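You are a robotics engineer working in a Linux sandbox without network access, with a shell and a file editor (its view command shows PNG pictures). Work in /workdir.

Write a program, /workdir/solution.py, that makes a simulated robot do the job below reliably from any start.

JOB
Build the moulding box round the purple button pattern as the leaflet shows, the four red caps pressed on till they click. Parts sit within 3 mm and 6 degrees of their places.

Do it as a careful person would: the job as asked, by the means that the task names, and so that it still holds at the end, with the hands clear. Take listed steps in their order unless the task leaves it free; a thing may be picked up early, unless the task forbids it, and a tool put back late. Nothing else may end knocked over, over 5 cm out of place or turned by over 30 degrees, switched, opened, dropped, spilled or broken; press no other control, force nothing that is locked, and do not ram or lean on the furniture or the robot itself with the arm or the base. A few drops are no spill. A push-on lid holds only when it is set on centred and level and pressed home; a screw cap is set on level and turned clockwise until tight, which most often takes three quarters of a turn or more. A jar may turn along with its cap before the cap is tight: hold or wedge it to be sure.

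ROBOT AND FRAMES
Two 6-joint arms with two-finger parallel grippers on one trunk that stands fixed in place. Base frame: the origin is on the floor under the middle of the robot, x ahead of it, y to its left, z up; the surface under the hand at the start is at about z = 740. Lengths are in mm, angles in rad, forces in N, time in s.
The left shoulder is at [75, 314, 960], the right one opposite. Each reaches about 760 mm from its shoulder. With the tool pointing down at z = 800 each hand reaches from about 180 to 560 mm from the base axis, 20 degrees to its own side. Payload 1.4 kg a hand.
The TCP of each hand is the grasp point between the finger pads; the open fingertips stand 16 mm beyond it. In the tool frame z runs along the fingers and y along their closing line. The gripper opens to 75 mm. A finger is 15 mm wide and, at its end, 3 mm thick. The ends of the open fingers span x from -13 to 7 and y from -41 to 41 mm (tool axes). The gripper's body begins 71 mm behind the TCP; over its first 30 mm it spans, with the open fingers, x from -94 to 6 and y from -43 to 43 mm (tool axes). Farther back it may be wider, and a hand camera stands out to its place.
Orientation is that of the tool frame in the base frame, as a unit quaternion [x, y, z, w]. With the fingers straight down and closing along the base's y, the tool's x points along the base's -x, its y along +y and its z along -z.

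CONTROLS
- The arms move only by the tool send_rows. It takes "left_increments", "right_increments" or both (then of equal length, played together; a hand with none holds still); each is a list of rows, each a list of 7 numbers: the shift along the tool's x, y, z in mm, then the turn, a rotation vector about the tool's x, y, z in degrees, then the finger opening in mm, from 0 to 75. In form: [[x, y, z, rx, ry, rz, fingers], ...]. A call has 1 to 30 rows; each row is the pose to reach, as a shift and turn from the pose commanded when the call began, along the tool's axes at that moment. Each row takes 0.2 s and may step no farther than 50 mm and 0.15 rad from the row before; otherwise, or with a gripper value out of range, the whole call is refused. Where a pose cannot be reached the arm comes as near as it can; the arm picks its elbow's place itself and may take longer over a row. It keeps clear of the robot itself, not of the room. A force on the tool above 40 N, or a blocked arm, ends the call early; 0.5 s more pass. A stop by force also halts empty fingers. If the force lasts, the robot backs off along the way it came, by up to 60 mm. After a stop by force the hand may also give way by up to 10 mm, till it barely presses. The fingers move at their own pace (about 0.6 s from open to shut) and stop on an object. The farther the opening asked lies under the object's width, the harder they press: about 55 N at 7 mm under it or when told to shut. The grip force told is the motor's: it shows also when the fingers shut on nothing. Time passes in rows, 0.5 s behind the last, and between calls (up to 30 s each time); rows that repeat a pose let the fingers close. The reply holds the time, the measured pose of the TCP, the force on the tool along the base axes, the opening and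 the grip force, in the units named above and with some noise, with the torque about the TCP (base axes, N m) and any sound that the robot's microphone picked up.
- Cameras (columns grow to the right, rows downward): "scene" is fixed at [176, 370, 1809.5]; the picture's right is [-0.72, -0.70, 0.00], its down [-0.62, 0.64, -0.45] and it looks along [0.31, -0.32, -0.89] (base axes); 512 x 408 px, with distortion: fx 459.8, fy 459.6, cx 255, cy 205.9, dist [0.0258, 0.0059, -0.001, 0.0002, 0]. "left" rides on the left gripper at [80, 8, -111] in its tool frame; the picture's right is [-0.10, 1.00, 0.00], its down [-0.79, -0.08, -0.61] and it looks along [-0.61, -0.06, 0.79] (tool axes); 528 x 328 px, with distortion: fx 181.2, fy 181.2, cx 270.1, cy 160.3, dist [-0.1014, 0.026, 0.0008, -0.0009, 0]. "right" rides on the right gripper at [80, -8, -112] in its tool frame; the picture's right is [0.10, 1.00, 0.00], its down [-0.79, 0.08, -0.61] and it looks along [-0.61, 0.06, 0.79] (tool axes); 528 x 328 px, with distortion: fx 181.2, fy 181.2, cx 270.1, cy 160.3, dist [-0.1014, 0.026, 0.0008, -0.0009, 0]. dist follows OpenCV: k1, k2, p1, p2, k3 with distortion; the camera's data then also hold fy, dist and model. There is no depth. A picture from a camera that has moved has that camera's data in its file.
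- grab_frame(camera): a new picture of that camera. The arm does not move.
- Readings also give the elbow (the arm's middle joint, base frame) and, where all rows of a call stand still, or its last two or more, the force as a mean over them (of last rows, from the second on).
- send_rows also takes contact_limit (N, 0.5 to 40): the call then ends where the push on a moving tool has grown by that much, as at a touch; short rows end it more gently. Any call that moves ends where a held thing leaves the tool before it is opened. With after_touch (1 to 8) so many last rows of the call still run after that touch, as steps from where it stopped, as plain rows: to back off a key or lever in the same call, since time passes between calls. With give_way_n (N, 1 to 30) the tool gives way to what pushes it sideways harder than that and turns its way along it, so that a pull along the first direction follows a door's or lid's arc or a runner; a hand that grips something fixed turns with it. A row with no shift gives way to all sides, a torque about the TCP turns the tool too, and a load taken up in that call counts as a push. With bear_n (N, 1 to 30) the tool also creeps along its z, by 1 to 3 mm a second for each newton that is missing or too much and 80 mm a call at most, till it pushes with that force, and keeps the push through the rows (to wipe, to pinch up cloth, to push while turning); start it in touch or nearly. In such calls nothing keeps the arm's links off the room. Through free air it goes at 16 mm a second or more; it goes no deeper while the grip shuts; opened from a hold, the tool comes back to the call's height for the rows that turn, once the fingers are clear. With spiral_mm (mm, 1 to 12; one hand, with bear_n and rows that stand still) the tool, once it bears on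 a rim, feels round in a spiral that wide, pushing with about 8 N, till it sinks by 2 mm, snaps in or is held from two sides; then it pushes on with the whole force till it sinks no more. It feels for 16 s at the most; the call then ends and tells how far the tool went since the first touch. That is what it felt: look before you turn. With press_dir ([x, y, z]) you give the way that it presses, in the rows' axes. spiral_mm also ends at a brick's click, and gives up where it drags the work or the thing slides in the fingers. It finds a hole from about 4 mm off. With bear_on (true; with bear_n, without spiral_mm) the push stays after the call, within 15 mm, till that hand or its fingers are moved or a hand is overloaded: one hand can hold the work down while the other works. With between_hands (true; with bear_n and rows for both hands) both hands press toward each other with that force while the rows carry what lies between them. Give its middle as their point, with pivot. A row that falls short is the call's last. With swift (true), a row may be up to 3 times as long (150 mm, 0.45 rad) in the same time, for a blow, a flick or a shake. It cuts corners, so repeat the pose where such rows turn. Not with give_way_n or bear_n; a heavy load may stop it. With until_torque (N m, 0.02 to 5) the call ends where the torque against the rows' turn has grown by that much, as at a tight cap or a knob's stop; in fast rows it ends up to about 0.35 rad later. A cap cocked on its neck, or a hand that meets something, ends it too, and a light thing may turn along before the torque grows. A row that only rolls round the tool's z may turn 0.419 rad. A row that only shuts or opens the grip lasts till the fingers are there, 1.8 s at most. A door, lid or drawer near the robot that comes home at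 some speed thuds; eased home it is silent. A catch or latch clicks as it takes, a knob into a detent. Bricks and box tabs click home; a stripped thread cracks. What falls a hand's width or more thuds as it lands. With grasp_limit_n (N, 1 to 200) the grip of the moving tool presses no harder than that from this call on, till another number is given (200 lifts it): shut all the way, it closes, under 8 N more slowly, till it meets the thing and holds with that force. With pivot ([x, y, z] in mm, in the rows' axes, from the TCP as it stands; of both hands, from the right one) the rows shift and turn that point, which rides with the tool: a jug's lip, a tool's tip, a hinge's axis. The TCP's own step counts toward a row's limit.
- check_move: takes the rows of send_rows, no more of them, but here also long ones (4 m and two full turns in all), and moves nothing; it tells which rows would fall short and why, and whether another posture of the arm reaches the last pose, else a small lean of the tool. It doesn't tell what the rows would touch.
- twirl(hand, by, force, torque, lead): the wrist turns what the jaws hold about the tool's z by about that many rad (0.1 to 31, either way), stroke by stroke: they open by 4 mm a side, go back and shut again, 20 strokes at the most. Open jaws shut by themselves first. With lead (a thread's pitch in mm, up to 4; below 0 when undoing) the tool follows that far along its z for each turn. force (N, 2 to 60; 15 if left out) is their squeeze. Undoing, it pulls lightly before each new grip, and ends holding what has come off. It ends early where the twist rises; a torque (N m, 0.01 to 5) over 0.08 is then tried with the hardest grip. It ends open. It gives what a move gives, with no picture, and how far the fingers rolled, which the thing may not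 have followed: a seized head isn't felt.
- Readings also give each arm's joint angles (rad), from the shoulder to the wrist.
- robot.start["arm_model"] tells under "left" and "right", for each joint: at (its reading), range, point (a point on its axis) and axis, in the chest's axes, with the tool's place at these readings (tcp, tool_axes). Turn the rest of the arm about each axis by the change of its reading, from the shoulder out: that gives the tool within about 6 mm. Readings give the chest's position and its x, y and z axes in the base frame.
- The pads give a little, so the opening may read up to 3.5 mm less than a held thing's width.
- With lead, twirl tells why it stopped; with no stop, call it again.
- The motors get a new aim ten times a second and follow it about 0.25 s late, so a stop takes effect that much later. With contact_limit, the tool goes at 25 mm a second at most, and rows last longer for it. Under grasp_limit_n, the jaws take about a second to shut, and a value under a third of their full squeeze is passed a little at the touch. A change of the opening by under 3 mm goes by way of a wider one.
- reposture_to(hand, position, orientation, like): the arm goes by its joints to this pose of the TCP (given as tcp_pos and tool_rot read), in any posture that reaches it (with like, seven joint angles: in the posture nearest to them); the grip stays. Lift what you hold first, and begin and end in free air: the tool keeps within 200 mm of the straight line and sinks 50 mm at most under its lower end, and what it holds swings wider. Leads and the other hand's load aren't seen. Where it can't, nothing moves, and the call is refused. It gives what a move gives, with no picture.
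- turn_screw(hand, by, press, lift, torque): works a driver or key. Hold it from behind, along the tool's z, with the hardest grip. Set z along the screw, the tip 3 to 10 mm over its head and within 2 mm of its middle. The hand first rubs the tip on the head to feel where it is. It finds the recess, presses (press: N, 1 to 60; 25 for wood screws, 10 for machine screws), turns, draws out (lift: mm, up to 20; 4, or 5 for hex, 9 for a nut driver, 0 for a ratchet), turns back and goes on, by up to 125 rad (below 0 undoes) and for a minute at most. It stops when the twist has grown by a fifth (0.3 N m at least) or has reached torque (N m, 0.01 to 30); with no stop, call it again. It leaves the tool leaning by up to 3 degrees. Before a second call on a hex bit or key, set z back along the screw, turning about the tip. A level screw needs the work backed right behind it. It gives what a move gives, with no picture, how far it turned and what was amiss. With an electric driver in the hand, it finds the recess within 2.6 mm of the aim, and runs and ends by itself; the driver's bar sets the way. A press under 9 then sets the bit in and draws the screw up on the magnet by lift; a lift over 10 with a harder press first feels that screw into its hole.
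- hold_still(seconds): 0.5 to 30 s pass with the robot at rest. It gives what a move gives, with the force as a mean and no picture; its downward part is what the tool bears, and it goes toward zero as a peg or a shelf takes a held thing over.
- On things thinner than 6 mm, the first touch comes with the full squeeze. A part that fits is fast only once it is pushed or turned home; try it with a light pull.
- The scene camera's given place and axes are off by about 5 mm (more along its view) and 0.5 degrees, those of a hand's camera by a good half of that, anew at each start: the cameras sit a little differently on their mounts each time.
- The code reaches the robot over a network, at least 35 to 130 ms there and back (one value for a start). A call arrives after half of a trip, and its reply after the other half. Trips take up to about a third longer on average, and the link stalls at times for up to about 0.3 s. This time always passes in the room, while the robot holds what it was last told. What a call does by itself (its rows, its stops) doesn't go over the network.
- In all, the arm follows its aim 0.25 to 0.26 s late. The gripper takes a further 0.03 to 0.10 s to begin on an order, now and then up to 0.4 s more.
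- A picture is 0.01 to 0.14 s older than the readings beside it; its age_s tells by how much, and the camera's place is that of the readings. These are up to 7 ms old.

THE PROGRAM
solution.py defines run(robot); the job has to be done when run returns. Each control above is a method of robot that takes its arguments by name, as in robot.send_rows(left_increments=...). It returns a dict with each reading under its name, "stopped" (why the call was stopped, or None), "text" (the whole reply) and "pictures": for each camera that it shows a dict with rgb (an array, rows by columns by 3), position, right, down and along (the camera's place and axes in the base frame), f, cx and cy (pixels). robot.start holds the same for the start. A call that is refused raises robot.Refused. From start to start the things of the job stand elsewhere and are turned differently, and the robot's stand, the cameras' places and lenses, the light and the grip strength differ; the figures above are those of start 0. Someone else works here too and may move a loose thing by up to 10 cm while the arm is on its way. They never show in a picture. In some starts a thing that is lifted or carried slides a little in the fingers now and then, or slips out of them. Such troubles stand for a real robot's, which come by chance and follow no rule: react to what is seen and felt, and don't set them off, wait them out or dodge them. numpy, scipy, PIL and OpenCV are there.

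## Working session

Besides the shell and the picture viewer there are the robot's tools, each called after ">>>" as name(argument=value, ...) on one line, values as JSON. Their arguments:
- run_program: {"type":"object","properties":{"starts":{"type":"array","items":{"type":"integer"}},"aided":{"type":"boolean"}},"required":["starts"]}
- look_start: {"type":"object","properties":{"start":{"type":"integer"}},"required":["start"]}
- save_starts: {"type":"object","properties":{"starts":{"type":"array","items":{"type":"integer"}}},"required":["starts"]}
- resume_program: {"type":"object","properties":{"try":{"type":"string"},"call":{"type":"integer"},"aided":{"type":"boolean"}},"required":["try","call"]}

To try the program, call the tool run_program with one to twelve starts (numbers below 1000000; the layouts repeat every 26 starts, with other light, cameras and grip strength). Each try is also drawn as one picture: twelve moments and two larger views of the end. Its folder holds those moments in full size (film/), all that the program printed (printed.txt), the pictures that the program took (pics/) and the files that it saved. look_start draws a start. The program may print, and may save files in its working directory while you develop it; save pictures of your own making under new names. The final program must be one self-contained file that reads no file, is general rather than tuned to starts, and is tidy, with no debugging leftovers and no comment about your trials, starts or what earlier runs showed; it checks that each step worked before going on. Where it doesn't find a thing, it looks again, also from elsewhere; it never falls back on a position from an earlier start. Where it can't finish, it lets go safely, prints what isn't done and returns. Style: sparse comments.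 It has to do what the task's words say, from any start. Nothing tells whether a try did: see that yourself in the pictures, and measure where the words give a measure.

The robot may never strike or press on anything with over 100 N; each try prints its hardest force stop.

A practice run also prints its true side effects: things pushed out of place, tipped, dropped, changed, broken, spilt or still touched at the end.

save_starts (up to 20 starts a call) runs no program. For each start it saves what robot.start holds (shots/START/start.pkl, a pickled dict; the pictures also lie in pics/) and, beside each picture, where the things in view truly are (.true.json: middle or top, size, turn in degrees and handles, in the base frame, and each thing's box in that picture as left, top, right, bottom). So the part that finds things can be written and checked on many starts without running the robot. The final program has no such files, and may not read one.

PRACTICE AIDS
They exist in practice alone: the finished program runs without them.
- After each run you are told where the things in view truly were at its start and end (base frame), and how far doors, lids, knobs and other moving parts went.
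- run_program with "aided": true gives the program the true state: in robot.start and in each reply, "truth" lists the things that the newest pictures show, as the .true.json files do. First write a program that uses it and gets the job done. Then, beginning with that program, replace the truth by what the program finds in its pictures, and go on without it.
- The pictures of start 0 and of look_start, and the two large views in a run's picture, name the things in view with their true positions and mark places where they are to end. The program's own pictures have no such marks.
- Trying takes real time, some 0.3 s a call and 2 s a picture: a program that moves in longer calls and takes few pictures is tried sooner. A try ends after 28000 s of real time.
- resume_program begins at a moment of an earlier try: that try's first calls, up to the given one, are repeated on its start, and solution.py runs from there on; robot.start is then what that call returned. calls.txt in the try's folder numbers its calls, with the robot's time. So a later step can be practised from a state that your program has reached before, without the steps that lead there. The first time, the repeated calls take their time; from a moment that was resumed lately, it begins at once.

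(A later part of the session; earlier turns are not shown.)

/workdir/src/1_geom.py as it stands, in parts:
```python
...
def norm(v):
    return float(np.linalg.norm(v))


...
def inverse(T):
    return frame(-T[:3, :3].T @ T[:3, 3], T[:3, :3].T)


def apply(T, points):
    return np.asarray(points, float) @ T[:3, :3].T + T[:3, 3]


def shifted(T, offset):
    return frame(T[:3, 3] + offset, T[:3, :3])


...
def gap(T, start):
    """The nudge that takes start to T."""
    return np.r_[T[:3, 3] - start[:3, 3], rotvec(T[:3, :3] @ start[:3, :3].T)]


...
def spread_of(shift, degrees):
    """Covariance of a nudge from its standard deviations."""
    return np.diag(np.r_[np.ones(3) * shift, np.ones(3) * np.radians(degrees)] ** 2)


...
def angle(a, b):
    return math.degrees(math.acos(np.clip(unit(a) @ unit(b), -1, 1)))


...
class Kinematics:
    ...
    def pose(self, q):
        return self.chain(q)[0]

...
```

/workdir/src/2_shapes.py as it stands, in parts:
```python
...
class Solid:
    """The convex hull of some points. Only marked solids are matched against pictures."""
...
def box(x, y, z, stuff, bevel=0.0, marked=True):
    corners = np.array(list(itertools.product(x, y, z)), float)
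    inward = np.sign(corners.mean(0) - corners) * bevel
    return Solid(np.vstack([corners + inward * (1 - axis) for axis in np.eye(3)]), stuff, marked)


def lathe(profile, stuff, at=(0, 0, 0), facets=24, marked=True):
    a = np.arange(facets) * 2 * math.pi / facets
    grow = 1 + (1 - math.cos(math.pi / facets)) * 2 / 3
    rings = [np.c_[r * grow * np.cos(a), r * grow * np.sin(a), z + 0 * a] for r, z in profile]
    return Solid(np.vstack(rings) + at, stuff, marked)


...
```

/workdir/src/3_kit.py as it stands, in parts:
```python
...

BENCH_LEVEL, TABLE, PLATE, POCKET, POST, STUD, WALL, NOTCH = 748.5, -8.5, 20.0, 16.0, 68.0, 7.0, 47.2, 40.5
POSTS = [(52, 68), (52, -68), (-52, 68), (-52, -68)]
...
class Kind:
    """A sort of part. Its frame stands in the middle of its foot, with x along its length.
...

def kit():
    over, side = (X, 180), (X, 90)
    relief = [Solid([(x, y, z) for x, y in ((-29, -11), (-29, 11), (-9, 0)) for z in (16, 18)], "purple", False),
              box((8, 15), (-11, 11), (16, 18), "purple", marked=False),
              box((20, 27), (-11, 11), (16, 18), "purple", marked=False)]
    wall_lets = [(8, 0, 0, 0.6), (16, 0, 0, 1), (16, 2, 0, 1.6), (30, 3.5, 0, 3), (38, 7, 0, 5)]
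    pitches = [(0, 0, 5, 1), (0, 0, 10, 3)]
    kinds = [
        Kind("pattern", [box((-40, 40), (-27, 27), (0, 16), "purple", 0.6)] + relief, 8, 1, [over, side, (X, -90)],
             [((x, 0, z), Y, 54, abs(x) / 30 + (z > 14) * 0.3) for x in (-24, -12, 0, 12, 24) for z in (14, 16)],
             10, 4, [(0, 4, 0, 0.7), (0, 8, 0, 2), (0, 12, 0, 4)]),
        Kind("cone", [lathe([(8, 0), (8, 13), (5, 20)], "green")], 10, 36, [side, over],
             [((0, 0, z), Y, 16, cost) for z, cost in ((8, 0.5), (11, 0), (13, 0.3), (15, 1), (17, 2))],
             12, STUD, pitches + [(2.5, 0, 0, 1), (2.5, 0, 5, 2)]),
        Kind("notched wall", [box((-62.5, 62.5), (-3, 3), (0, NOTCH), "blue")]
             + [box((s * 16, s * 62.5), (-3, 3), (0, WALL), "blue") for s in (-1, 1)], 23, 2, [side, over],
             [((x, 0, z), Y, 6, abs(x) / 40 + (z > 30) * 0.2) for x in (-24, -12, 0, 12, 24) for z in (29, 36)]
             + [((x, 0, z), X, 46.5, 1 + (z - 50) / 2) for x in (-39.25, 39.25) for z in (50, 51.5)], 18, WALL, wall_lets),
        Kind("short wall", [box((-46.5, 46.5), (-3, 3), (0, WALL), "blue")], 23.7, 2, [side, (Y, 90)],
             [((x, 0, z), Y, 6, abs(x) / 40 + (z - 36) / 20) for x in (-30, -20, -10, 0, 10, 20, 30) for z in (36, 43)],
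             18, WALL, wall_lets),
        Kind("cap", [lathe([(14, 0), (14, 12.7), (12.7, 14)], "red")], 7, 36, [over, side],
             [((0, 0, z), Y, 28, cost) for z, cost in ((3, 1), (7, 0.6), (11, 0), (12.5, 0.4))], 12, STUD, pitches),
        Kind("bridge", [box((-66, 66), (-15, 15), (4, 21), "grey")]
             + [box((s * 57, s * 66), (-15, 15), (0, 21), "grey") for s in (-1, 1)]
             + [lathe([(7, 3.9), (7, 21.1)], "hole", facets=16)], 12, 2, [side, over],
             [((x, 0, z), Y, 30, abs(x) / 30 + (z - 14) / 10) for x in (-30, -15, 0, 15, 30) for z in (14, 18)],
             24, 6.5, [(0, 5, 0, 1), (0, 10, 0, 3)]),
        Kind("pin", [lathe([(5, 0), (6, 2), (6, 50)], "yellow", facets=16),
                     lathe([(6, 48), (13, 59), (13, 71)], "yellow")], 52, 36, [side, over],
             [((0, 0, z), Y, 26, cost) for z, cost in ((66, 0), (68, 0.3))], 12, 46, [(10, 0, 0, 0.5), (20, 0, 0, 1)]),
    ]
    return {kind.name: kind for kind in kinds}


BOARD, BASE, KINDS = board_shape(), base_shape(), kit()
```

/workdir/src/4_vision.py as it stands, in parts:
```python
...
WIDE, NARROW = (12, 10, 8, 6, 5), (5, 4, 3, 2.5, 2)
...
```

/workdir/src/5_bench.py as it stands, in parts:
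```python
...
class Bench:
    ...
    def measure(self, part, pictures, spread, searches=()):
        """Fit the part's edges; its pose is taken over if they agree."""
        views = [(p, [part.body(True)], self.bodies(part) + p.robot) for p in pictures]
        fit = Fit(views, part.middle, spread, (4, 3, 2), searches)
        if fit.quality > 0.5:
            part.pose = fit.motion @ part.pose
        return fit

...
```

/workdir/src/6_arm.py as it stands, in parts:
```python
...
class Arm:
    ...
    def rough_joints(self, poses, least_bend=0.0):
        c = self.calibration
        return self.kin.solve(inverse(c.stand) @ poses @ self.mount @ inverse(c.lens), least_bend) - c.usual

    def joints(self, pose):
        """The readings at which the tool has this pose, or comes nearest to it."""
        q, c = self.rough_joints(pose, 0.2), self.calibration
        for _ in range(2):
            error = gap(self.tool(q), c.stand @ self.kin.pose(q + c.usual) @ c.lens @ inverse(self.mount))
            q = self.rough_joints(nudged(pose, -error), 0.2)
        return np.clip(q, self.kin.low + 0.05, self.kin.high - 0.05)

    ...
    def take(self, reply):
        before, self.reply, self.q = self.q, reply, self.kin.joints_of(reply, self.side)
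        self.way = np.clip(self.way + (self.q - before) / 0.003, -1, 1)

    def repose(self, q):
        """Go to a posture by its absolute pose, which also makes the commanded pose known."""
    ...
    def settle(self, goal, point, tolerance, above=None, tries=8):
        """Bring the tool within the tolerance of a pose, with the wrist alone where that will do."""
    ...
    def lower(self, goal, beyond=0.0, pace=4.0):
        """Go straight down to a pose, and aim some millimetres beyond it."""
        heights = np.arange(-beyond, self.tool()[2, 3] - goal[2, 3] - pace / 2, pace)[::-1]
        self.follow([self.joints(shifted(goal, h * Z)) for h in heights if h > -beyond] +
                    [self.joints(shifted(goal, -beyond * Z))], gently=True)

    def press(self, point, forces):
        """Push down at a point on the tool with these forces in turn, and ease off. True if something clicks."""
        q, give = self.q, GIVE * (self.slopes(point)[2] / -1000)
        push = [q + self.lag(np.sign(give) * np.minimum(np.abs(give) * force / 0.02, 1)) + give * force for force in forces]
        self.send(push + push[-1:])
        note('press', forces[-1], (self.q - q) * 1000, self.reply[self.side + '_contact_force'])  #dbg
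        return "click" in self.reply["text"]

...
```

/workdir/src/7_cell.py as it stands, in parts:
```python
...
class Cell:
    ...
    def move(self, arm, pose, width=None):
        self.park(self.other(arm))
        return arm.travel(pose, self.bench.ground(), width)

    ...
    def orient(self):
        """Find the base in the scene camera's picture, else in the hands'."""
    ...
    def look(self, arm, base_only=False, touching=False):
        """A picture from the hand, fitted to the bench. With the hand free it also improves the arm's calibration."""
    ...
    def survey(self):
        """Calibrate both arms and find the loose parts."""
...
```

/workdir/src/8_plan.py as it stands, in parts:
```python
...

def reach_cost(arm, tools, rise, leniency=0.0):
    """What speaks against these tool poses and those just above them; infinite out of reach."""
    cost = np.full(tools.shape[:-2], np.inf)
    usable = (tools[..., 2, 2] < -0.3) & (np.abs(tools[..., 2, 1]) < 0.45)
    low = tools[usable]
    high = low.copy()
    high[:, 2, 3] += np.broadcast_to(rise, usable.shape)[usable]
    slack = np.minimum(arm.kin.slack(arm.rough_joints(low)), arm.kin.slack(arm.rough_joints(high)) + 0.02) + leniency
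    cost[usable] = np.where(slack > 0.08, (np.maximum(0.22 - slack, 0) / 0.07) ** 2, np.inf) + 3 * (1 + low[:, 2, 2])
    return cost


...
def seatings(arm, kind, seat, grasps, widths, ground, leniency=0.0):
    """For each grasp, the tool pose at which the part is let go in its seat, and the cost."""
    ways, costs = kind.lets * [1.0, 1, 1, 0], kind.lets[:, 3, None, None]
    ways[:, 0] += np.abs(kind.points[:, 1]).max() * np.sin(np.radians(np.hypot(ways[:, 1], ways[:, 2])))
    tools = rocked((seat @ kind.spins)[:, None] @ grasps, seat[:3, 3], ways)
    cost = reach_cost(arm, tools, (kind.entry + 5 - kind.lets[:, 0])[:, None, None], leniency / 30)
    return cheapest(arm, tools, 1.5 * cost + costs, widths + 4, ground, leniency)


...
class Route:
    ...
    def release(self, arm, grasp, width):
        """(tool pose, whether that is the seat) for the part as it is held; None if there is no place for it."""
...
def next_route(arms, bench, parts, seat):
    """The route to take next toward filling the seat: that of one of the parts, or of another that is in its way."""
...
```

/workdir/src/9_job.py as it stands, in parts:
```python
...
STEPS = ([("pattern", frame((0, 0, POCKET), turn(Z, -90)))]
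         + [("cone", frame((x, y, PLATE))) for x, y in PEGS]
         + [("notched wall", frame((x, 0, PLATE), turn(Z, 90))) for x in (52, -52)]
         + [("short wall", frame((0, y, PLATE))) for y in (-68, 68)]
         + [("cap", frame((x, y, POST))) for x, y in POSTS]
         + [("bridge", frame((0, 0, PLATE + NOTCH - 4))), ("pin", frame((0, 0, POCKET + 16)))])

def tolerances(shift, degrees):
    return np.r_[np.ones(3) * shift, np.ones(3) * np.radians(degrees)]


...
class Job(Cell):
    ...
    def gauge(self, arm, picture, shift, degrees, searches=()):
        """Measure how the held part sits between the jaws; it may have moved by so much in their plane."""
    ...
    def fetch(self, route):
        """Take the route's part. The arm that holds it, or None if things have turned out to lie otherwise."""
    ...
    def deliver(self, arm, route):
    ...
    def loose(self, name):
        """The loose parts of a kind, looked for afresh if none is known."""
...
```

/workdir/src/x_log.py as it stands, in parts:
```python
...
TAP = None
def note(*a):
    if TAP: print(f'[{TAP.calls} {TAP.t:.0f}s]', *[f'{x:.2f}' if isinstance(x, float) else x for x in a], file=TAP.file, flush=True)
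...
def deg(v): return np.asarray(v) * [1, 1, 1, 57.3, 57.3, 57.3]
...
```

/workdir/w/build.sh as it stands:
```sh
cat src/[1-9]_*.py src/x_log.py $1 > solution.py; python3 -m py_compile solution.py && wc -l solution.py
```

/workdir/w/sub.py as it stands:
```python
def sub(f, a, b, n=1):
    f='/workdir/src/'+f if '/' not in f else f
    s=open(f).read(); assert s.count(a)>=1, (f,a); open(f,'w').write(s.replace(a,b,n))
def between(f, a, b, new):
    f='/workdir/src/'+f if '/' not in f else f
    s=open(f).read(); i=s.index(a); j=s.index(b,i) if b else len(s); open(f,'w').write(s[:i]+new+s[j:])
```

```bash
cd /workdir; for r in 013_start11 013_start2 014_start10 014_start11 014_start20; do echo $r; grep -E "=====|PLUNGED \[|LOWERED \[|CHECK|snap" runs/$r/trace.txt | cut -c1-120; done | head -190
```

```text
013_start11
[24 56s] ===== 0 pattern
[52 120s] PLUNGED [-0.85 -0.15 -2.91 -0.6   0.17 -0.15]
[55 122s] LOWERED [-0.81  0.15  0.88 -0.24  0.37 -0.09]
[59 126s] CHECK pattern 1.00 105 [0.55 0.23 2.83] [-0.54  0.11  0.23  2.73  0.65 -0.38]
[59 126s] ===== 1 cone
[114 202s] PLUNGED [-3.32 -2.04 -0.35 -1.13 -0.27  1.04]
[132 220s] PLUNGED [-1.84 -1.74 -0.46 -0.19 -0.02  0.36]
[164 252s] PLUNGED [-1.54 -0.86 -0.71  0.12 -0.25 -0.12]
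[173 260s] PLUNGED [-0.94  0.03 -0.86  0.16 -0.07  0.22]
[193 278s] PLUNGED [-1.37 -0.64 -0.65 -0.43  0.2   0.04]
[213 295s] PLUNGED [ 0.01  0.44 -1.82 -0.29 -0.14  0.18]
[217 299s] LOWERED [-0.14  0.77  0.05  0.2  -0.42  0.17]
[221 304s] CHECK cone 0.90 48 [ 0.34 -1.36  1.51] [-0.32  0.1  -1.36  1.4   0.56 -0.05]
[221 304s] ===== 2 cone
[313 433s] PLUNGED [-0.33  0.06 -7.72  0.38  0.41  0.56]
[316 436s] LOWERED [-0.21  0.13 -0.75  0.29  0.34  0.58]
[320 440s] CHECK cone 1.00 50 [ 0.08 -1.52  0.56] [-0.07 -0.05 -1.52  0.43  0.37  0.02]
[320 440s] ===== 3 notched wall
[392 578s] PLUNGED [-0.62 -0.82 -8.21  0.52  0.83 -0.19]
[395 583s] LOWERED [-0.31 -0.89  0.02  0.04 -0.09 -0.17]
[399 587s] CHECK notched wall 0.94 131 [ 1.26 -0.68  1.56] [-0.4  -1.19 -0.68  1.41  0.63 -0.25]
013_start2
[24 57s] ===== 0 pattern
[86 170s] PLUNGED [-0.77 -0.15 -3.49 -0.01  0.62 -0.09]
[89 173s] LOWERED [ 0.12 -0.2  -1.33 -0.2   0.11 -0.03]
[93 178s] CHECK pattern 1.00 105 [ 0.2  -1.6   0.42] [ 0.15  0.13 -1.6   0.39 -0.16 -0.06]
[93 178s] ===== 1 cone
[125 231s] PLUNGED [-0.56  0.05 -1.13 -0.28  0.41 -0.9 ]
[146 250s] PLUNGED [-0.24 -0.21 -2.39 -0.14  0.34 -1.35]
[156 260s] PLUNGED [-0.22 -0.2  -3.31  0.02  0.69 -1.4 ]
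[159 263s] LOWERED [ 0.07 -0.3   0.26  0.17  0.22 -0.38]
[163 267s] CHECK cone 1.00 53 [ 0.36 -1.19  0.49] [ 0.33  0.12 -1.19 -0.42  0.25 -0.01]
[163 267s] ===== 2 cone
[186 311s] PLUNGED [-0.55 -0.17 -1.97 -0.54  0.25 -0.45]
[197 321s] PLUNGED [-0.36 -0.15 -3.48 -0.2   0.39  0.49]
[200 324s] LOWERED [-0.22  0.21 -1.25  0.67  0.35  0.2 ]
[204 328s] CHECK cone 1.00 47 [ 0.06 -1.13  0.32] [-0.05 -0.04 -1.13 -0.24  0.21 -0.11]
[204 328s] ===== 3 notched wall
[243 387s] PLUNGED [ 0.28 -0.05 -0.43  0.38 -0.32 -0.02]
[261 406s] PLUNGED [ 0.57 -0.35  0.09 -0.3  -0.04 -0.08]
[285 431s] PLUNGED [ 0.48 -0.56 -5.18 -0.23  0.27 -0.05]
[288 436s] LOWERED [ 0.88 -0.6   0.67 -0.61 -0.16  0.11]
[292 441s] CHECK notched wall 0.66 83 [0.38 1.57 3.1 ] [ 0.38  0.    1.57  1.51  2.06 -1.75]
014_start10
[25 53s] ===== 0 pattern
[53 100s] PLUNGED [-0.6   0.3  -4.88  0.24  0.14 -0.11]
[56 103s] LOWERED [-0.49  0.3  -0.86  0.27  0.09 -0.13]
[60 107s] CHECK pattern 0.99 108 [ 0.75 -0.74  0.82] [-0.61  0.44 -0.74  0.75  0.3  -0.15]
[60 107s] ===== 1 cone
[100 164s] PLUNGED [-0.48 -0.27 -2.61 -1.04  0.14  0.08]
[103 167s] LOWERED [ 0.19 -0.15 -0.01 -0.74  0.02  0.11]
[107 171s] CHECK cone 1.00 50 [ 0.28 -1.64  1.06] [-0.05  0.27 -1.64 -0.82  0.67  0.22]
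[107 171s] ===== 2 cone
[163 258s] PLUNGED [-0.85  0.51 -0.24  0.3  -0.15 -0.63]
[177 272s] PLUNGED [-1.95  1.08 -0.69  0.44  0.04 -0.52]
[214 310s] PLUNGED [-1.99  1.37 -0.73  0.52  0.04 -1.05]
[260 358s] PLUNGED [-1.02  0.86 -1.18  0.34  0.18 -0.5 ]
[306 406s] PLUNGED [-1.26  0.9  -0.98  0.13  0.2   0.21]
[318 418s] PLUNGED [-1.11  0.68 -1.26  0.17  0.23  0.21]
[322 422s] LOWERED [-2.34  1.51  6.3   0.35  0.35  0.01]
[326 427s] CHECK cone 0.19 42 [0. 0. 0.] [-1.31  0.97 -2.97 -1.65 -2.14  0.02]
014_start11
[24 57s] ===== 0 pattern
[55 118s] PLUNGED [-0.92 -0.45 -3.01 -0.99  0.26  0.11]
[58 121s] LOWERED [-0.88 -0.12  0.65 -0.94 -0.01  0.  ]
[62 126s] CHECK pattern 1.00 116 [ 0.65 -0.    1.65] [-0.63 -0.16 -0.    1.5   0.6  -0.33]
[62 126s] ===== 1 cone
[115 198s] PLUNGED [-3.3  -2.05 -0.36 -0.96 -0.27  0.46]
[123 205s] PLUNGED [-2.65 -1.83 -0.44 -1.24 -0.32  0.59]
[146 226s] PLUNGED [-1.64 -0.85 -0.59 -0.85 -0.6   0.52]
[183 262s] PLUNGED [-2.35 -1.19 -0.53 -0.97 -0.34  1.05]
[215 292s] PLUNGED [-0.68 -0.7  -0.65 -0.34  0.27  0.01]
[242 317s] PLUNGED [-1.35 -0.36 -0.76 -0.79  0.37  0.07]
[246 322s] LOWERED [-4.22 -2.04  6.59 -0.65  0.51  0.16]
[250 326s] CHECK cone 0.09 34 [0. 0. 0.] [-2.65 -0.75 -6.99  0.66 -2.58 -0.04]
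014_start20
[24 52s] ===== 0 pattern
[67 124s] PLUNGED [-1.55 -1.47 -0.07  0.24  0.29 -0.04]
[83 141s] PLUNGED [-0.63 -0.4  -0.11 -0.23 -0.35  0.05]
[109 168s] PLUNGED [-0.97 -0.75 -0.16 -0.1   0.35  0.15]
[118 178s] PLUNGED [ 0.28 -0.08 -4.7  -0.05  0.34  0.01]
[121 180s] LOWERED [ 0.31 -0.12 -0.74  0.45 -0.05  0.02]
[125 186s] CHECK pattern 1.00 104 [ 0.66 -0.38  0.53] [-0.57 -0.34 -0.38  0.16  0.5   0.01]
[125 186s] ===== 1 cone
[168 252s] PLUNGED [-0.49 -0.5   0.89 -0.46  0.17  0.08]
[180 264s] PLUNGED [-0.92  0.34 -0.74 -0.07  0.2  -0.26]
[200 282s] PLUNGED [-0.94 -0.36 -0.87 -0.13  0.23 -0.44]
[213 296s] PLUNGED [-0.37  0.27 -1.15  0.07  0.21 -0.41]
[242 323s] PLUNGED [-0.4  -0.2  -1.39  0.1   0.16 -0.99]
[249 330s] PLUNGED [-0.36 -0.11 -4.41  0.35  0.19  0.07]
[252 333s] LOWERED [-0.2  -0.91 -0.73 -0.56  0.15  0.17]
[256 338s] CHECK cone 1.00 46 [ 0.15 -1.45  0.6 ] [ 0.03 -0.15 -1.45  0.07 -0.59  0.21]
[256 338s] ===== 2 cone
[290 394s] PLUNGED [-0.35 -0.39 -4.15 -1.38  0.36 -1.47]
[293 397s] LOWERED [-0.34  0.07  0.11  0.19  0.33 -0.62]
[297 403s] CHECK cone 0.96 75 [ 0.44 -0.16  0.61] [ 0.09  0.43 -0.16  0.27 -0.54 -0.05]
[297 403s] ===== 3 notched wall
[348 478s] PLUNGED [-0.09 -0.97  0.92 -0.82  0.27 -0.13]
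[364 495s] PLUNGED [ 0.08 -1.18  0.09 -0.35  0.09 -0.27]
[373 504s] PLUNGED [-0.08 -1.01  0.   -0.26  0.15 -0.13]
[381 513s] PLUNGED [-0.05 -1.32 -7.17 -0.4   0.41 -0.18]
[384 518s] LOWERED [-0.3  -1.24 -0.76  1.28  0.25 -0.46]
[388 522s] CHECK notched wall 0.96 26 [0.27 0.19 1.2 ] [ 0.26 -0.05  0.19 -0.37  0.75 -0.86]
[388 522s] ===== 4 notched wall
[417 564s] PLUNGED [-0.75 -0.15 -6.02  0.11  0.88 -0.02]
[420 569s] LOWERED [-1.15 -0.1  -0.54  0.07  0.88 -0.03]
[424 574s] CHECK notched wall 1.00 153 [ 0.33 -1.65  1.11] [-0.24 -0.23 -1.65 -1.08  0.12  0.19]
[424 574s] ===== 5 short wall
[461 635s] PLUNGED [ 0.78 -1.33 -0.08 -0.66 -0.61  0.04]
[510 688s] PLUNGED [-0.15 -1.38  0.35 -0.32 -0.5  -0.11]
[535 713s] PLUNGED [ 0.26 -1.33  0.06  0.08 -0.2  -0.06]
[545 723s] PLUNGED [ 0.04 -1.34 -0.05 -0.11 -0.13 -0.23]
[583 762s] PLUNGED [ 1.02 -1.34 -0.64 -0.16 -0.15 -0.24]
[621 800s] PLUNGED [ 1.08 -1.35 -0.62 -0.16 -0.24 -0.08]
[625 807s] LOWERED [ 1.15 -0.94 15.73  0.48 -1.01 -1.03]
[629 812s] CHECK short wall 1.00 56 [ 0.09 -1.72  1.17] [ 0.03  0.09 -1.72 -0.25 -1.15  0.03]
[629 812s] ===== 6 short wall
[678 877s] PLUNGED [ 0.17 -0.01 -8.33  0.37  1.03  0.02]
[681 882s] LOWERED [ 0.88 -0.19 -0.54  0.05  0.13 -0.1 ]
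[685 887s] CHECK short wall 1.00 79 [ 0.13 -1.77  1.42] [ 0.1   0.08 -1.77  0.14 -1.41  0.11]
[685 887s] ===== 7 cap
[716 944s] PLUNGED [ 0.1  -0.08 -0.4   0.54  0.69  2.65]
[729 956s] PLUNGED [ 0.04 -0.15 -0.42  0.36  0.03  2.76]
[743 970s] PLUNGED [-0.39  0.26 -0.39  0.45  0.12  3.42]
[754 982s] PLUNGED [ 1.61 -0.38 -4.53  0.56 -0.11  3.6 ]
[757 986s] TEXT heard: snap
[765 995s] LOWERED [ 1.83 -0.7  -0.46 -0.25 -0.91  0.12]
[769 1000s] CHECK cap 1.00 89 [ 0.61 -0.    0.76] [ 0.59 -0.15 -0.    0.69  0.32  0.62]
[769 1000s] ===== 8 cap
[841 1104s] PLUNGED [-3.22 -0.71 -0.8  -0.05 -0.86 -2.51]
[890 1160s] PLUNGED [-3.87 -2.01 -0.88 -0.12 -0.59 -3.19]
[939 1217s] PLUNGED [-3.72 -1.63 -0.79 -0.49 -0.59 -4.35]
[988 1273s] PLUNGED [-4.   -1.76 -0.93 -0.92 -0.28 -6.08]
[1037 1329s] PLUNGED [-2.91 -1.26 -0.79 -0.76 -0.54 -5.95]
[1086 1385s] PLUNGED [-2.63 -0.78 -0.76  0.5  -0.23  2.27]
[1097 1398s] LOWERED [-1.98  0.13  6.25  0.4  -0.69  0.25]
[1101 1403s] CHECK cap 0.70 82 [2.7  1.86 1.73] [-1.3   2.36  1.86 -1.52  0.83  0.16]
[1129 1452s] TEXT heard: snap
[1174 1505s] PLUNGED [ 3.25  1.04  7.44 -0.42  0.94 13.37]
[1223 1564s] PLUNGED [ 2.73  0.98  7.49  0.01 -0.45 -1.08]
[1272 1623s] PLUNGED [ 3.61  1.11  7.53  0.26 -1.18 -3.89]
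[1321 1683s] PLUNGED [ 3.93  1.67  7.27  0.31 -1.57 -4.26]
[1370 1741s] PLUNGED [ 3.26  1.07  7.48 -0.27 -1.2  -4.8 ]
[1419 1799s] PLUNGED [ 4.68  1.82  7.71  0.75 -2.37 -5.47]
[1431 1814s] LOWERED [ 2.63  0.92 14.57  1.09 -1.59 -0.37]
[1435 1819s] CHECK cap 0.65 85 [0.91 1.07 1.04] [0.86 0.29 1.07 0.62 0.83 0.57]
[1435 1819s] ===== 9 cap
[1533 1949s] PLUNGED [-9.47 -3.94 -0.96 -1.16  0.72 11.54]
[1583 2008s] PLUNGED [-2.83 -1.52 -2.24  0.44  0.01 -1.07]
[1632 2068s] PLUNGED [-1.43 -3.52  1.83 -0.39 -0.77 -0.71]
[1681 2120s] PLUNGED [-2.24 -0.73 -1.78 -0.22  0.15 -0.32]
[1698 2139s] PLUNGED [-1.42 -0.83 -2.06 -0.31  0.   -0.65]
[1714 2157s] PLUNGED [-1.02 -0.46 -2.67 -0.52 -0.2   0.29]
[1717 2161s] TEXT heard: snap
[1724 2168s] LOWERED [ 0.16 -0.29 -2.14  0.34 -2.59  0.08]
[1728 2174s] CHECK cap 0.98 61 [ 0.56 -0.63  3.51] [-0.51 -0.23 -0.63 -3.48  0.5  -0.13]
[1728 2174s] ===== 10 cap
```

```bash
cd /workdir; cp -r src w/src_014; cat > w/ed.py <<'EOF'
exec(open('/workdir/w/sub.py').read())
between('3_kit.py','def kit():','BOARD, BASE, KINDS','''def kit():
    over, side = (X, 180), (X, 90)
    relief = [Solid([(x, y, z) for x, y in ((-29, -11), (-29, 11), (-9, 0)) for z in (16, 18)], "purple", False),
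              box((8, 15), (-11, 11), (16, 18), "purple", marked=False),
              box((20, 27), (-11, 11), (16, 18), "purple", marked=False)]
    thick, wall_lets = (-2.87, 2.87), [(8, 0, 0, 0.6), (16, 0, 0, 1), (16, 2, 0, 1.6), (30, 3.5, 0, 3), (38, 7, 0, 5)]
    pitches = [(0, 0, 5, 1), (0, 0, 10, 3)]
    kinds = [
        Kind("pattern", [box((-39.95, 39.95), (-26.95, 26.95), (0, 16), "purple", 0.7)] + relief, 8, 1, [over, side, (X, -90)],
             [((x, 0, z), Y, 54, abs(x) / 30 + (z > 14) * 0.3) for x in (-24, -12, 0, 12, 24) for z in (14, 16)],
             10, PLATE - POCKET, [(0, 4, 0, 0.7), (0, 8, 0, 2), (0, 12, 0, 4)]),
        Kind("cone", [lathe([(7.87, 0), (7.87, 12.6), (5.04, 19.8)], "green")], 10, 36, [side, over],
             [((0, 0, z), Y, 16, cost) for z, cost in ((8, 0.5), (11, 0), (13, 0.3), (15, 1), (17, 2))],
             12, STUD, pitches + [(2.5, 0, 0, 1), (2.5, 0, 5, 2)]),
        Kind("notched wall", [box((-62.5, 62.5), thick, (0, NOTCH), "blue", 0.6)]
             + [box((s * 15.9, s * 62.5), thick, (0, WALL), "blue", 0.6) for s in (-1, 1)], 23, 2, [side, over],
             [((x, 0, z), Y, 6, abs(x) / 40 + (z > 30) * 0.2) for x in (-24, -12, 0, 12, 24) for z in (29, 36)]
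             + [((x, 0, z), X, 46.5, 1 + (z - 50) / 2) for x in (-39.25, 39.25) for z in (50, 51.5)],
             18, POST - PLATE, wall_lets),
        Kind("short wall", [box((-46.4, 46.4), thick, (0, WALL), "blue", 0.7)], 23.7, 2, [side, (Y, 90)],
             [((x, 0, z), Y, 6, abs(x) / 40 + (z - 36) / 20) for x in (-30, -20, -10, 0, 10, 20, 30) for z in (36, 43)],
             18, POST - PLATE, wall_lets),
        Kind("cap", [lathe([(13.8, 0), (13.8, 12.9), (12.8, 13.9)], "red")], 7, 36, [over, side],
             [((0, 0, z), Y, 28, cost) for z, cost in ((3, 1), (7, 0.6), (11, 0), (12.5, 0.4))], 12, STUD, pitches),
        Kind("bridge", [box((-66.2, 66.2), (-15, 15), (4, 20.4), "grey")]
             + [box((s * 57.1, s * 66.2), (-15, 15), (0, 20.4), "grey") for s in (-1, 1)]
             + [lathe([(6.8, 3.9), (6.8, 20.5)], "hole", facets=16)], 12, 2, [side, over],
             [((x, 0, z), Y, 30, abs(x) / 30 + (z - 14) / 10) for x in (-30, -15, 0, 15, 30) for z in (14, 18)],
             24, WALL - NOTCH, [(0, 5, 0, 1), (0, 10, 0, 3)]),
        Kind("pin", [lathe([(3.95, 0), (5.75, 3), (5.75, 51)], "yellow", facets=16),
                     lathe([(5.75, 50.5), (12.7, 58.2), (12.7, 70.8), (12, 71.5)], "yellow")], 52, 36, [side, over],
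             [((0, 0, z), Y, 26, cost) for z, cost in ((66, 0), (68, 0.3))], 12, 45, [(10, 0, 0, 0.5), (20, 0, 0, 1)]),
    ]
    return {kind.name: kind for kind in kinds}


''')
sub('3_kit.py','748.5, -8.5, 20.0, 16.0, 68.0, 7.0, 47.2, 40.5','748.5, -8.5, 20.0, 15.3, 68.0, 6.5, 47.5, 40.7')
sub('9_job.py','PLATE + NOTCH - 4))','PLATE + NOTCH - 4.6))')
sub('8_plan.py','''    slack = np.minimum(arm.kin.slack(arm.rough_joints(low)), arm.kin.slack(arm.rough_joints(high)) + 0.02) + leniency
    cost[usable] = np.where(slack > 0.08, (np.maximum(0.22 - slack, 0) / 0.07) ** 2, np.inf) + 3 * (1 + low[:, 2, 2])
''','''    q = arm.rough_joints(low)
    slack = np.minimum(arm.kin.slack(q), arm.kin.slack(arm.rough_joints(high)) + 0.02) + leniency
    cost[usable] = np.where(slack > 0.08, (np.maximum(0.22 - slack, 0) / 0.07) ** 2, np.inf) + 3 * (1 + low[:, 2, 2])
    cost[usable] += fussy * (np.maximum(1.15 - q[:, 2], 0) / 0.25) ** 2
''')
sub('8_plan.py','def reach_cost(arm, tools, rise, leniency=0.0):','def reach_cost(arm, tools, rise, leniency=0.0, fussy=0.3):')
sub('8_plan.py','leniency / 30)','leniency / 30, 1.0)')
sub('6_arm.py','return "click" in self.reply["text"]','return "heard: snap" in self.reply["text"]')
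EOF
python3 w/ed.py; cat w/p1.py; python3 - <<'EOF'
import pickle
s=pickle.load(open('/workdir/shots/0/start.pkl','rb')); print(s.keys()); print(s['text'][-1500:])
EOF
cat runs/014_start2/printed.txt; ls runs/014_start2
```

```text
exec(open('/workdir/w/dev.py').read())
class R: pass
def seats():
    q=turn(Z,90)
    return ([('pattern',frame((0,0,POCKET),turn(Z,-90)))]+[('cone',frame((x,y,PLATE))) for x,y in PEGS]
      +[('notched wall',frame((x,0,PLATE),q)) for x in (52,-52)]+[('short wall',frame((0,y,PLATE))) for y in (-68,68)]
      +[('cap',frame((x,y,POST))) for x,y in POSTS]+[('bridge',frame((0,0,PLATE+NOTCH-4))),('pin',frame((0,0,POCKET+16)))])
def setup(i):
    r=R(); r.start=pickle.load(open(f'/workdir/shots/{i}/start.pkl','rb'))
    b,ps=true_parts(i); arms=[Arm(r,s) for s in SIDES]
    for a in arms: a.calibration.stand=frame(-b)
    bench=Bench(); bench.parts=ps
    for p in ps:
        if p.tilt>50: p.pose=settled(p.kind,p.pose,bench.ground(p))
    return b,bench,arms
def desc(arm,T):
    q=arm.rough_joints(T); return f"{arm.side[0]} lean {angle(T[:3,2],-Z):.0f} bend {q[2]-.24:.2f} j4 {q[4]-1.57:.2f} j5 {q[5]:.2f}"
if __name__=='__main__':
  for i in map(int,sys.argv[1:]):
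    b,bench,arms=setup(i); print('== layout',i,b); t=time.process_time()
    for name,seat in seats():
        c=[p for p in bench.parts if p.kind.name==name and p.seat is None]
        if not c: continue
        line=f'{name:12s} '; worst=0
        for hop in range(5):
            r=next_route(arms,bench,c,seat)
            if r is None: p=c[0]; line+=f'NO ROUTE at {p.middle} take {[takings(a,p,bench.ground(p))[1].min() for a in arms]} seat {Route(arms,p,bench.ground(p),seat).direct.min(1)}'; worst=99; break
            cost,arm,T,g=r.first_grasp(); p=r.part; worst=max(worst,cost)
            G,W,_=p.kind.grasps; out=r.release(arm,G[g],W[g]); P=T@inverse(G[g])
            line+=f'[{cost:.1f}] {p.kind.name} w{W[g]:.0f} {desc(arm,T)} rock {angle(P[:3,2],p.pose[:3,2]):.0f} tw {0 if p.kind.round else angle(P[:3,0],p.pose[:3,0]):.0f} -> '
            if out is None: line+='NO RELEASE'; worst=99; break
            P=out[0]@inverse(G[g]); line+=desc(arm,out[0])
            if out[1]: line+=f' up {P[2,3]-seat[2,3]:.0f} tilt {angle(P[:3,2],Z):.0f}'; break
            line+=f' PARK {P[:3,3]} {heading(P[:3,0]):.0f} tilt {angle(P[:3,2],Z):.0f}\n             '; p.pose=settled(p.kind,P,bench.ground(p))
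        p.pose=p.seat=seat
        if worst>6 or hop or len(sys.argv)<4: print(line)
    print('cpu',round(time.process_time()-t))
dict_keys(['stopped', 'text', 'time_s', 'left_tcp_pos', 'left_tool_rot', 'left_contact_force', 'left_ft_torque', 'left_width', 'left_finger_force', 'left_joint angles', 'left_elbow', 'right_tcp_pos', 'right_tool_rot', 'right_contact_force', 'right_ft_torque', 'right_width', 'right_finger_force', 'right_joint angles', 'right_elbow', 'chest position', 'chest axes', 'pictures', 'arm_model'])
time_s: 0.0
left_tcp_pos: [228.4, 498.8, 1001.8]
left_tool_rot: [-0.005, 1.0, 0.005, -0.008]
left_contact_force: [0.9, 0.5, 0.1]
left_ft_torque: [0.06, 0.02, -0.01]
left_width: 75.2
left_finger_force: 0.0
left_joint angles: [-0.742, 0.079, 0.0, 1.662, 1.407, 1.588, -0.731]
left_elbow: [90.9, 323.5, 1224.6]
right_tcp_pos: [318.7, -99.9, 973.2]
right_tool_rot: [-0.009, 1.0, 0.005, 0.007]
right_contact_force: [-0.2, -0.6, -0.2]
right_ft_torque: [0.05, 0.0, 0.01]
right_width: 74.8
right_finger_force: 0.0
right_joint angles: [0.586, 0.335, 0.0, 1.456, 1.333, 1.569, 0.567]
right_elbow: [148.8, -240.8, 1207.1]
chest position: [-0.1, 0.1, 960.2]
chest axes: [[1.0, 0.0004, 0.0], [-0.0004, 1.0, 0.0], [0.0, 0.0, 1.0]]
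cpu 288 calls 1612
calls.txt
film
film.png
log.pkl
pics
printed.txt
solution.py
state_0_24.pkl
state_10_930.pkl
state_11_1458.pkl
state_12_1541.pkl
state_1_128.pkl
state_2_202.pkl
state_3_277.pkl
state_4_324.pkl
state_5_377.pkl
state_6_486.pkl
state_7_519.pkl
state_8_562.pkl
state_9_852.pkl
trace.txt
```

```bash
cd /workdir; python3 - <<'EOF'
import pickle
K={}
for i in range(26):
    s=pickle.load(open(f'/workdir/shots/{i}/start.pkl','rb')); K[i]=s['pictures']['scene']['f']
print(K); pickle.dump(K,open('/workdir/w/keys.pkl','wb'))
EOF
cat > w/e3.py <<'EOF'

def which(robot):
    K = pickle.load(open('/workdir/w/keys.pkl', 'rb')); f = robot.start['pictures']['scene']['f']
    return min(K, key=lambda i: abs(K[i] - f))

def raw(arm, rows, **kw):
    arm.take(arm.robot.send_rows(**{arm.side + '_increments': rows}, **kw))

def up_raw(arm, h):
    d = arm.kin.pose(arm.q)[:3, :3].T @ Z
    raw(arm, [[*(d * h * k / 4).tolist(), 0, 0, 0, arm.width] for k in (1, 2, 3, 4, 4)])

@logged
def run(robot):
    i = which(robot)
    name = {2: 'cone', 10: 'cone', 11: 'cone', 20: 'cap', 3: 'cap', 5: 'cap', 9: 'pattern', 13: 'pattern', 14: 'short wall', 16: 'short wall', 17: 'notched wall', 21: 'notched wall'}[i]
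    job = Job(robot); job.orient(); job.survey(); rng = np.random.default_rng(i)
    for seat in [s for n, s in STEPS if n == name]:
        arm = None
        for _ in range(6):
            route = next_route(job.arms, job.bench, job.loose(name), seat)
            arm = job.fetch(route)
            if not arm: continue
            tool, final = route.release(arm, inverse(arm.in_hand), arm.held_width)
            if final: break
            job.deliver(arm, route)
        goal = tool @ arm.in_hand; kind = arm.held.kind
        note('GOAL', name, goal[:3, 3], 'lean', angle(tool[:3, 2], -Z), 'q', arm.joints(tool))
        depth = max(kind.entry - (apply(goal, kind.points)[:, 2].min() - seat[2, 3]), 0)
        mouth = shifted(goal, depth * Z)
        tolerance = tolerances((0.7, 0.7, 2), (1.5, 1.5, 10) if kind.round else (0.8, 0.8, 0.4))
        job.move(arm, shifted(mouth, 14 * Z) @ inverse(arm.in_hand))
        job.gauge(arm, job.look(arm, True), (0, 3), 3)
        for trial in range(6):
            a = rng.uniform(0, 6.28); off = np.array([math.cos(a), math.sin(a), 0]) * [1.5, 2.5, 1.0, 2.0, 1.5, 3][trial]
            target = shifted(mouth, off + 4 * Z) @ inverse(arm.in_hand)
            arm.lower(target)
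            job.look(arm, True)
            arm.settle(target, arm.in_hand[:3, 3], tolerance, None, 5)
            p = job.look(arm, True); job.gauge(arm, p, (0, 1), 1)
            note('BEFORE', off, deg(gap(p.tool @ arm.in_hand, mouth)))
            force, wide = [(6, 4), (10, 4), (6, 3), (10, 5), (3, 4), (8, 6)][trial]
            down = arm.kin.pose(arm.command)[:3, :3].T @ -Z; t0 = TAP.t
            raw(arm, [[0, 0, 0, 0, 0, 0, arm.width]] * 3, bear_n=force, spiral_mm=wide, press_dir=down.tolist())
            text = arm.reply['text']
            note('SPIRAL', force, wide, 'took', TAP.t - t0, 'read', deg(gap(arm.tool() @ arm.in_hand, mouth)), arm.reply[arm.side + '_contact_force'])
            p = job.look(arm, True, True); job.gauge(arm, p, (0.5, 1), 2)
            note('AFTER', deg(gap(p.tool @ arm.in_hand, mouth)))
            if 'snap' in text: break
            sunk = mouth[2, 3] - (p.tool @ arm.in_hand)[2, 3]
            if trial == 5 and sunk > 2.5: break
            up_raw(arm, 22 + max(sunk, 0))
            arm.repose(arm.joints(shifted(mouth, 20 * Z) @ inverse(arm.in_hand)))
            job.gauge(arm, job.look(arm, True), (0.5, 1), 2)
        part = arm.held; part.pose = part.seat = seat; arm.held = None; job.bench.parts.append(part)
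        arm.width = arm.held_width + 10
        raw(arm, [[0, 0, 0, 0, 0, 0, arm.width]] * 2); up_raw(arm, 50); arm.repose(arm.q)
        fit = job.bench.measure(part, [job.look(arm, True)], spread_of((1, 1, 3), 3), (NARROW,))
        note('CHECK', fit.quality, fit.count, deg(fit.nudge))
        if name != 'cap': break
EOF
sh w/build.sh w/e3.py
```

```text
{0: 459.8, 1: 462.1, 2: 485.8, 3: 478.7, 4: 541.9, 5: 407.7, 6: 496.6, 7: 479.5, 8: 371.6, 9: 541.9, 10: 541.9, 11: 513.3, 12: 540.0, 13: 541.9, 14: 457.1, 15: 541.9, 16: 440.0, 17: 541.9, 18: 382.7, 19: 513.2, 20: 492.3, 21: 501.6, 22: 449.7, 23: 541.9, 24: 541.9, 25: 460.0}
1966 solution.py
```

```bash
cd /workdir; python3 - <<'EOF'
import pickle
K={}
for i in range(26):
    s=pickle.load(open(f'/workdir/shots/{i}/start.pkl','rb')); p=s['pictures']['scene']; K[i]=[*p['position'],p['f'],p['cx']*10,p['cy']*10]
pickle.dump(K,open('/workdir/w/keys.pkl','wb'))
EOF
python3 - <<'EOF'
exec(open('/workdir/w/sub.py').read())
sub('/workdir/w/e3.py',"""f = robot.start['pictures']['scene']['f']
    return min(K, key=lambda i: abs(K[i] - f))""","""p = robot.start['pictures']['scene']
    return min(K, key=lambda i: norm(np.subtract(K[i], [*p['position'], p['f'], p['cx'] * 10, p['cy'] * 10])))""")
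EOF
sh w/build.sh w/e3.py
```

```text
1966 solution.py
```

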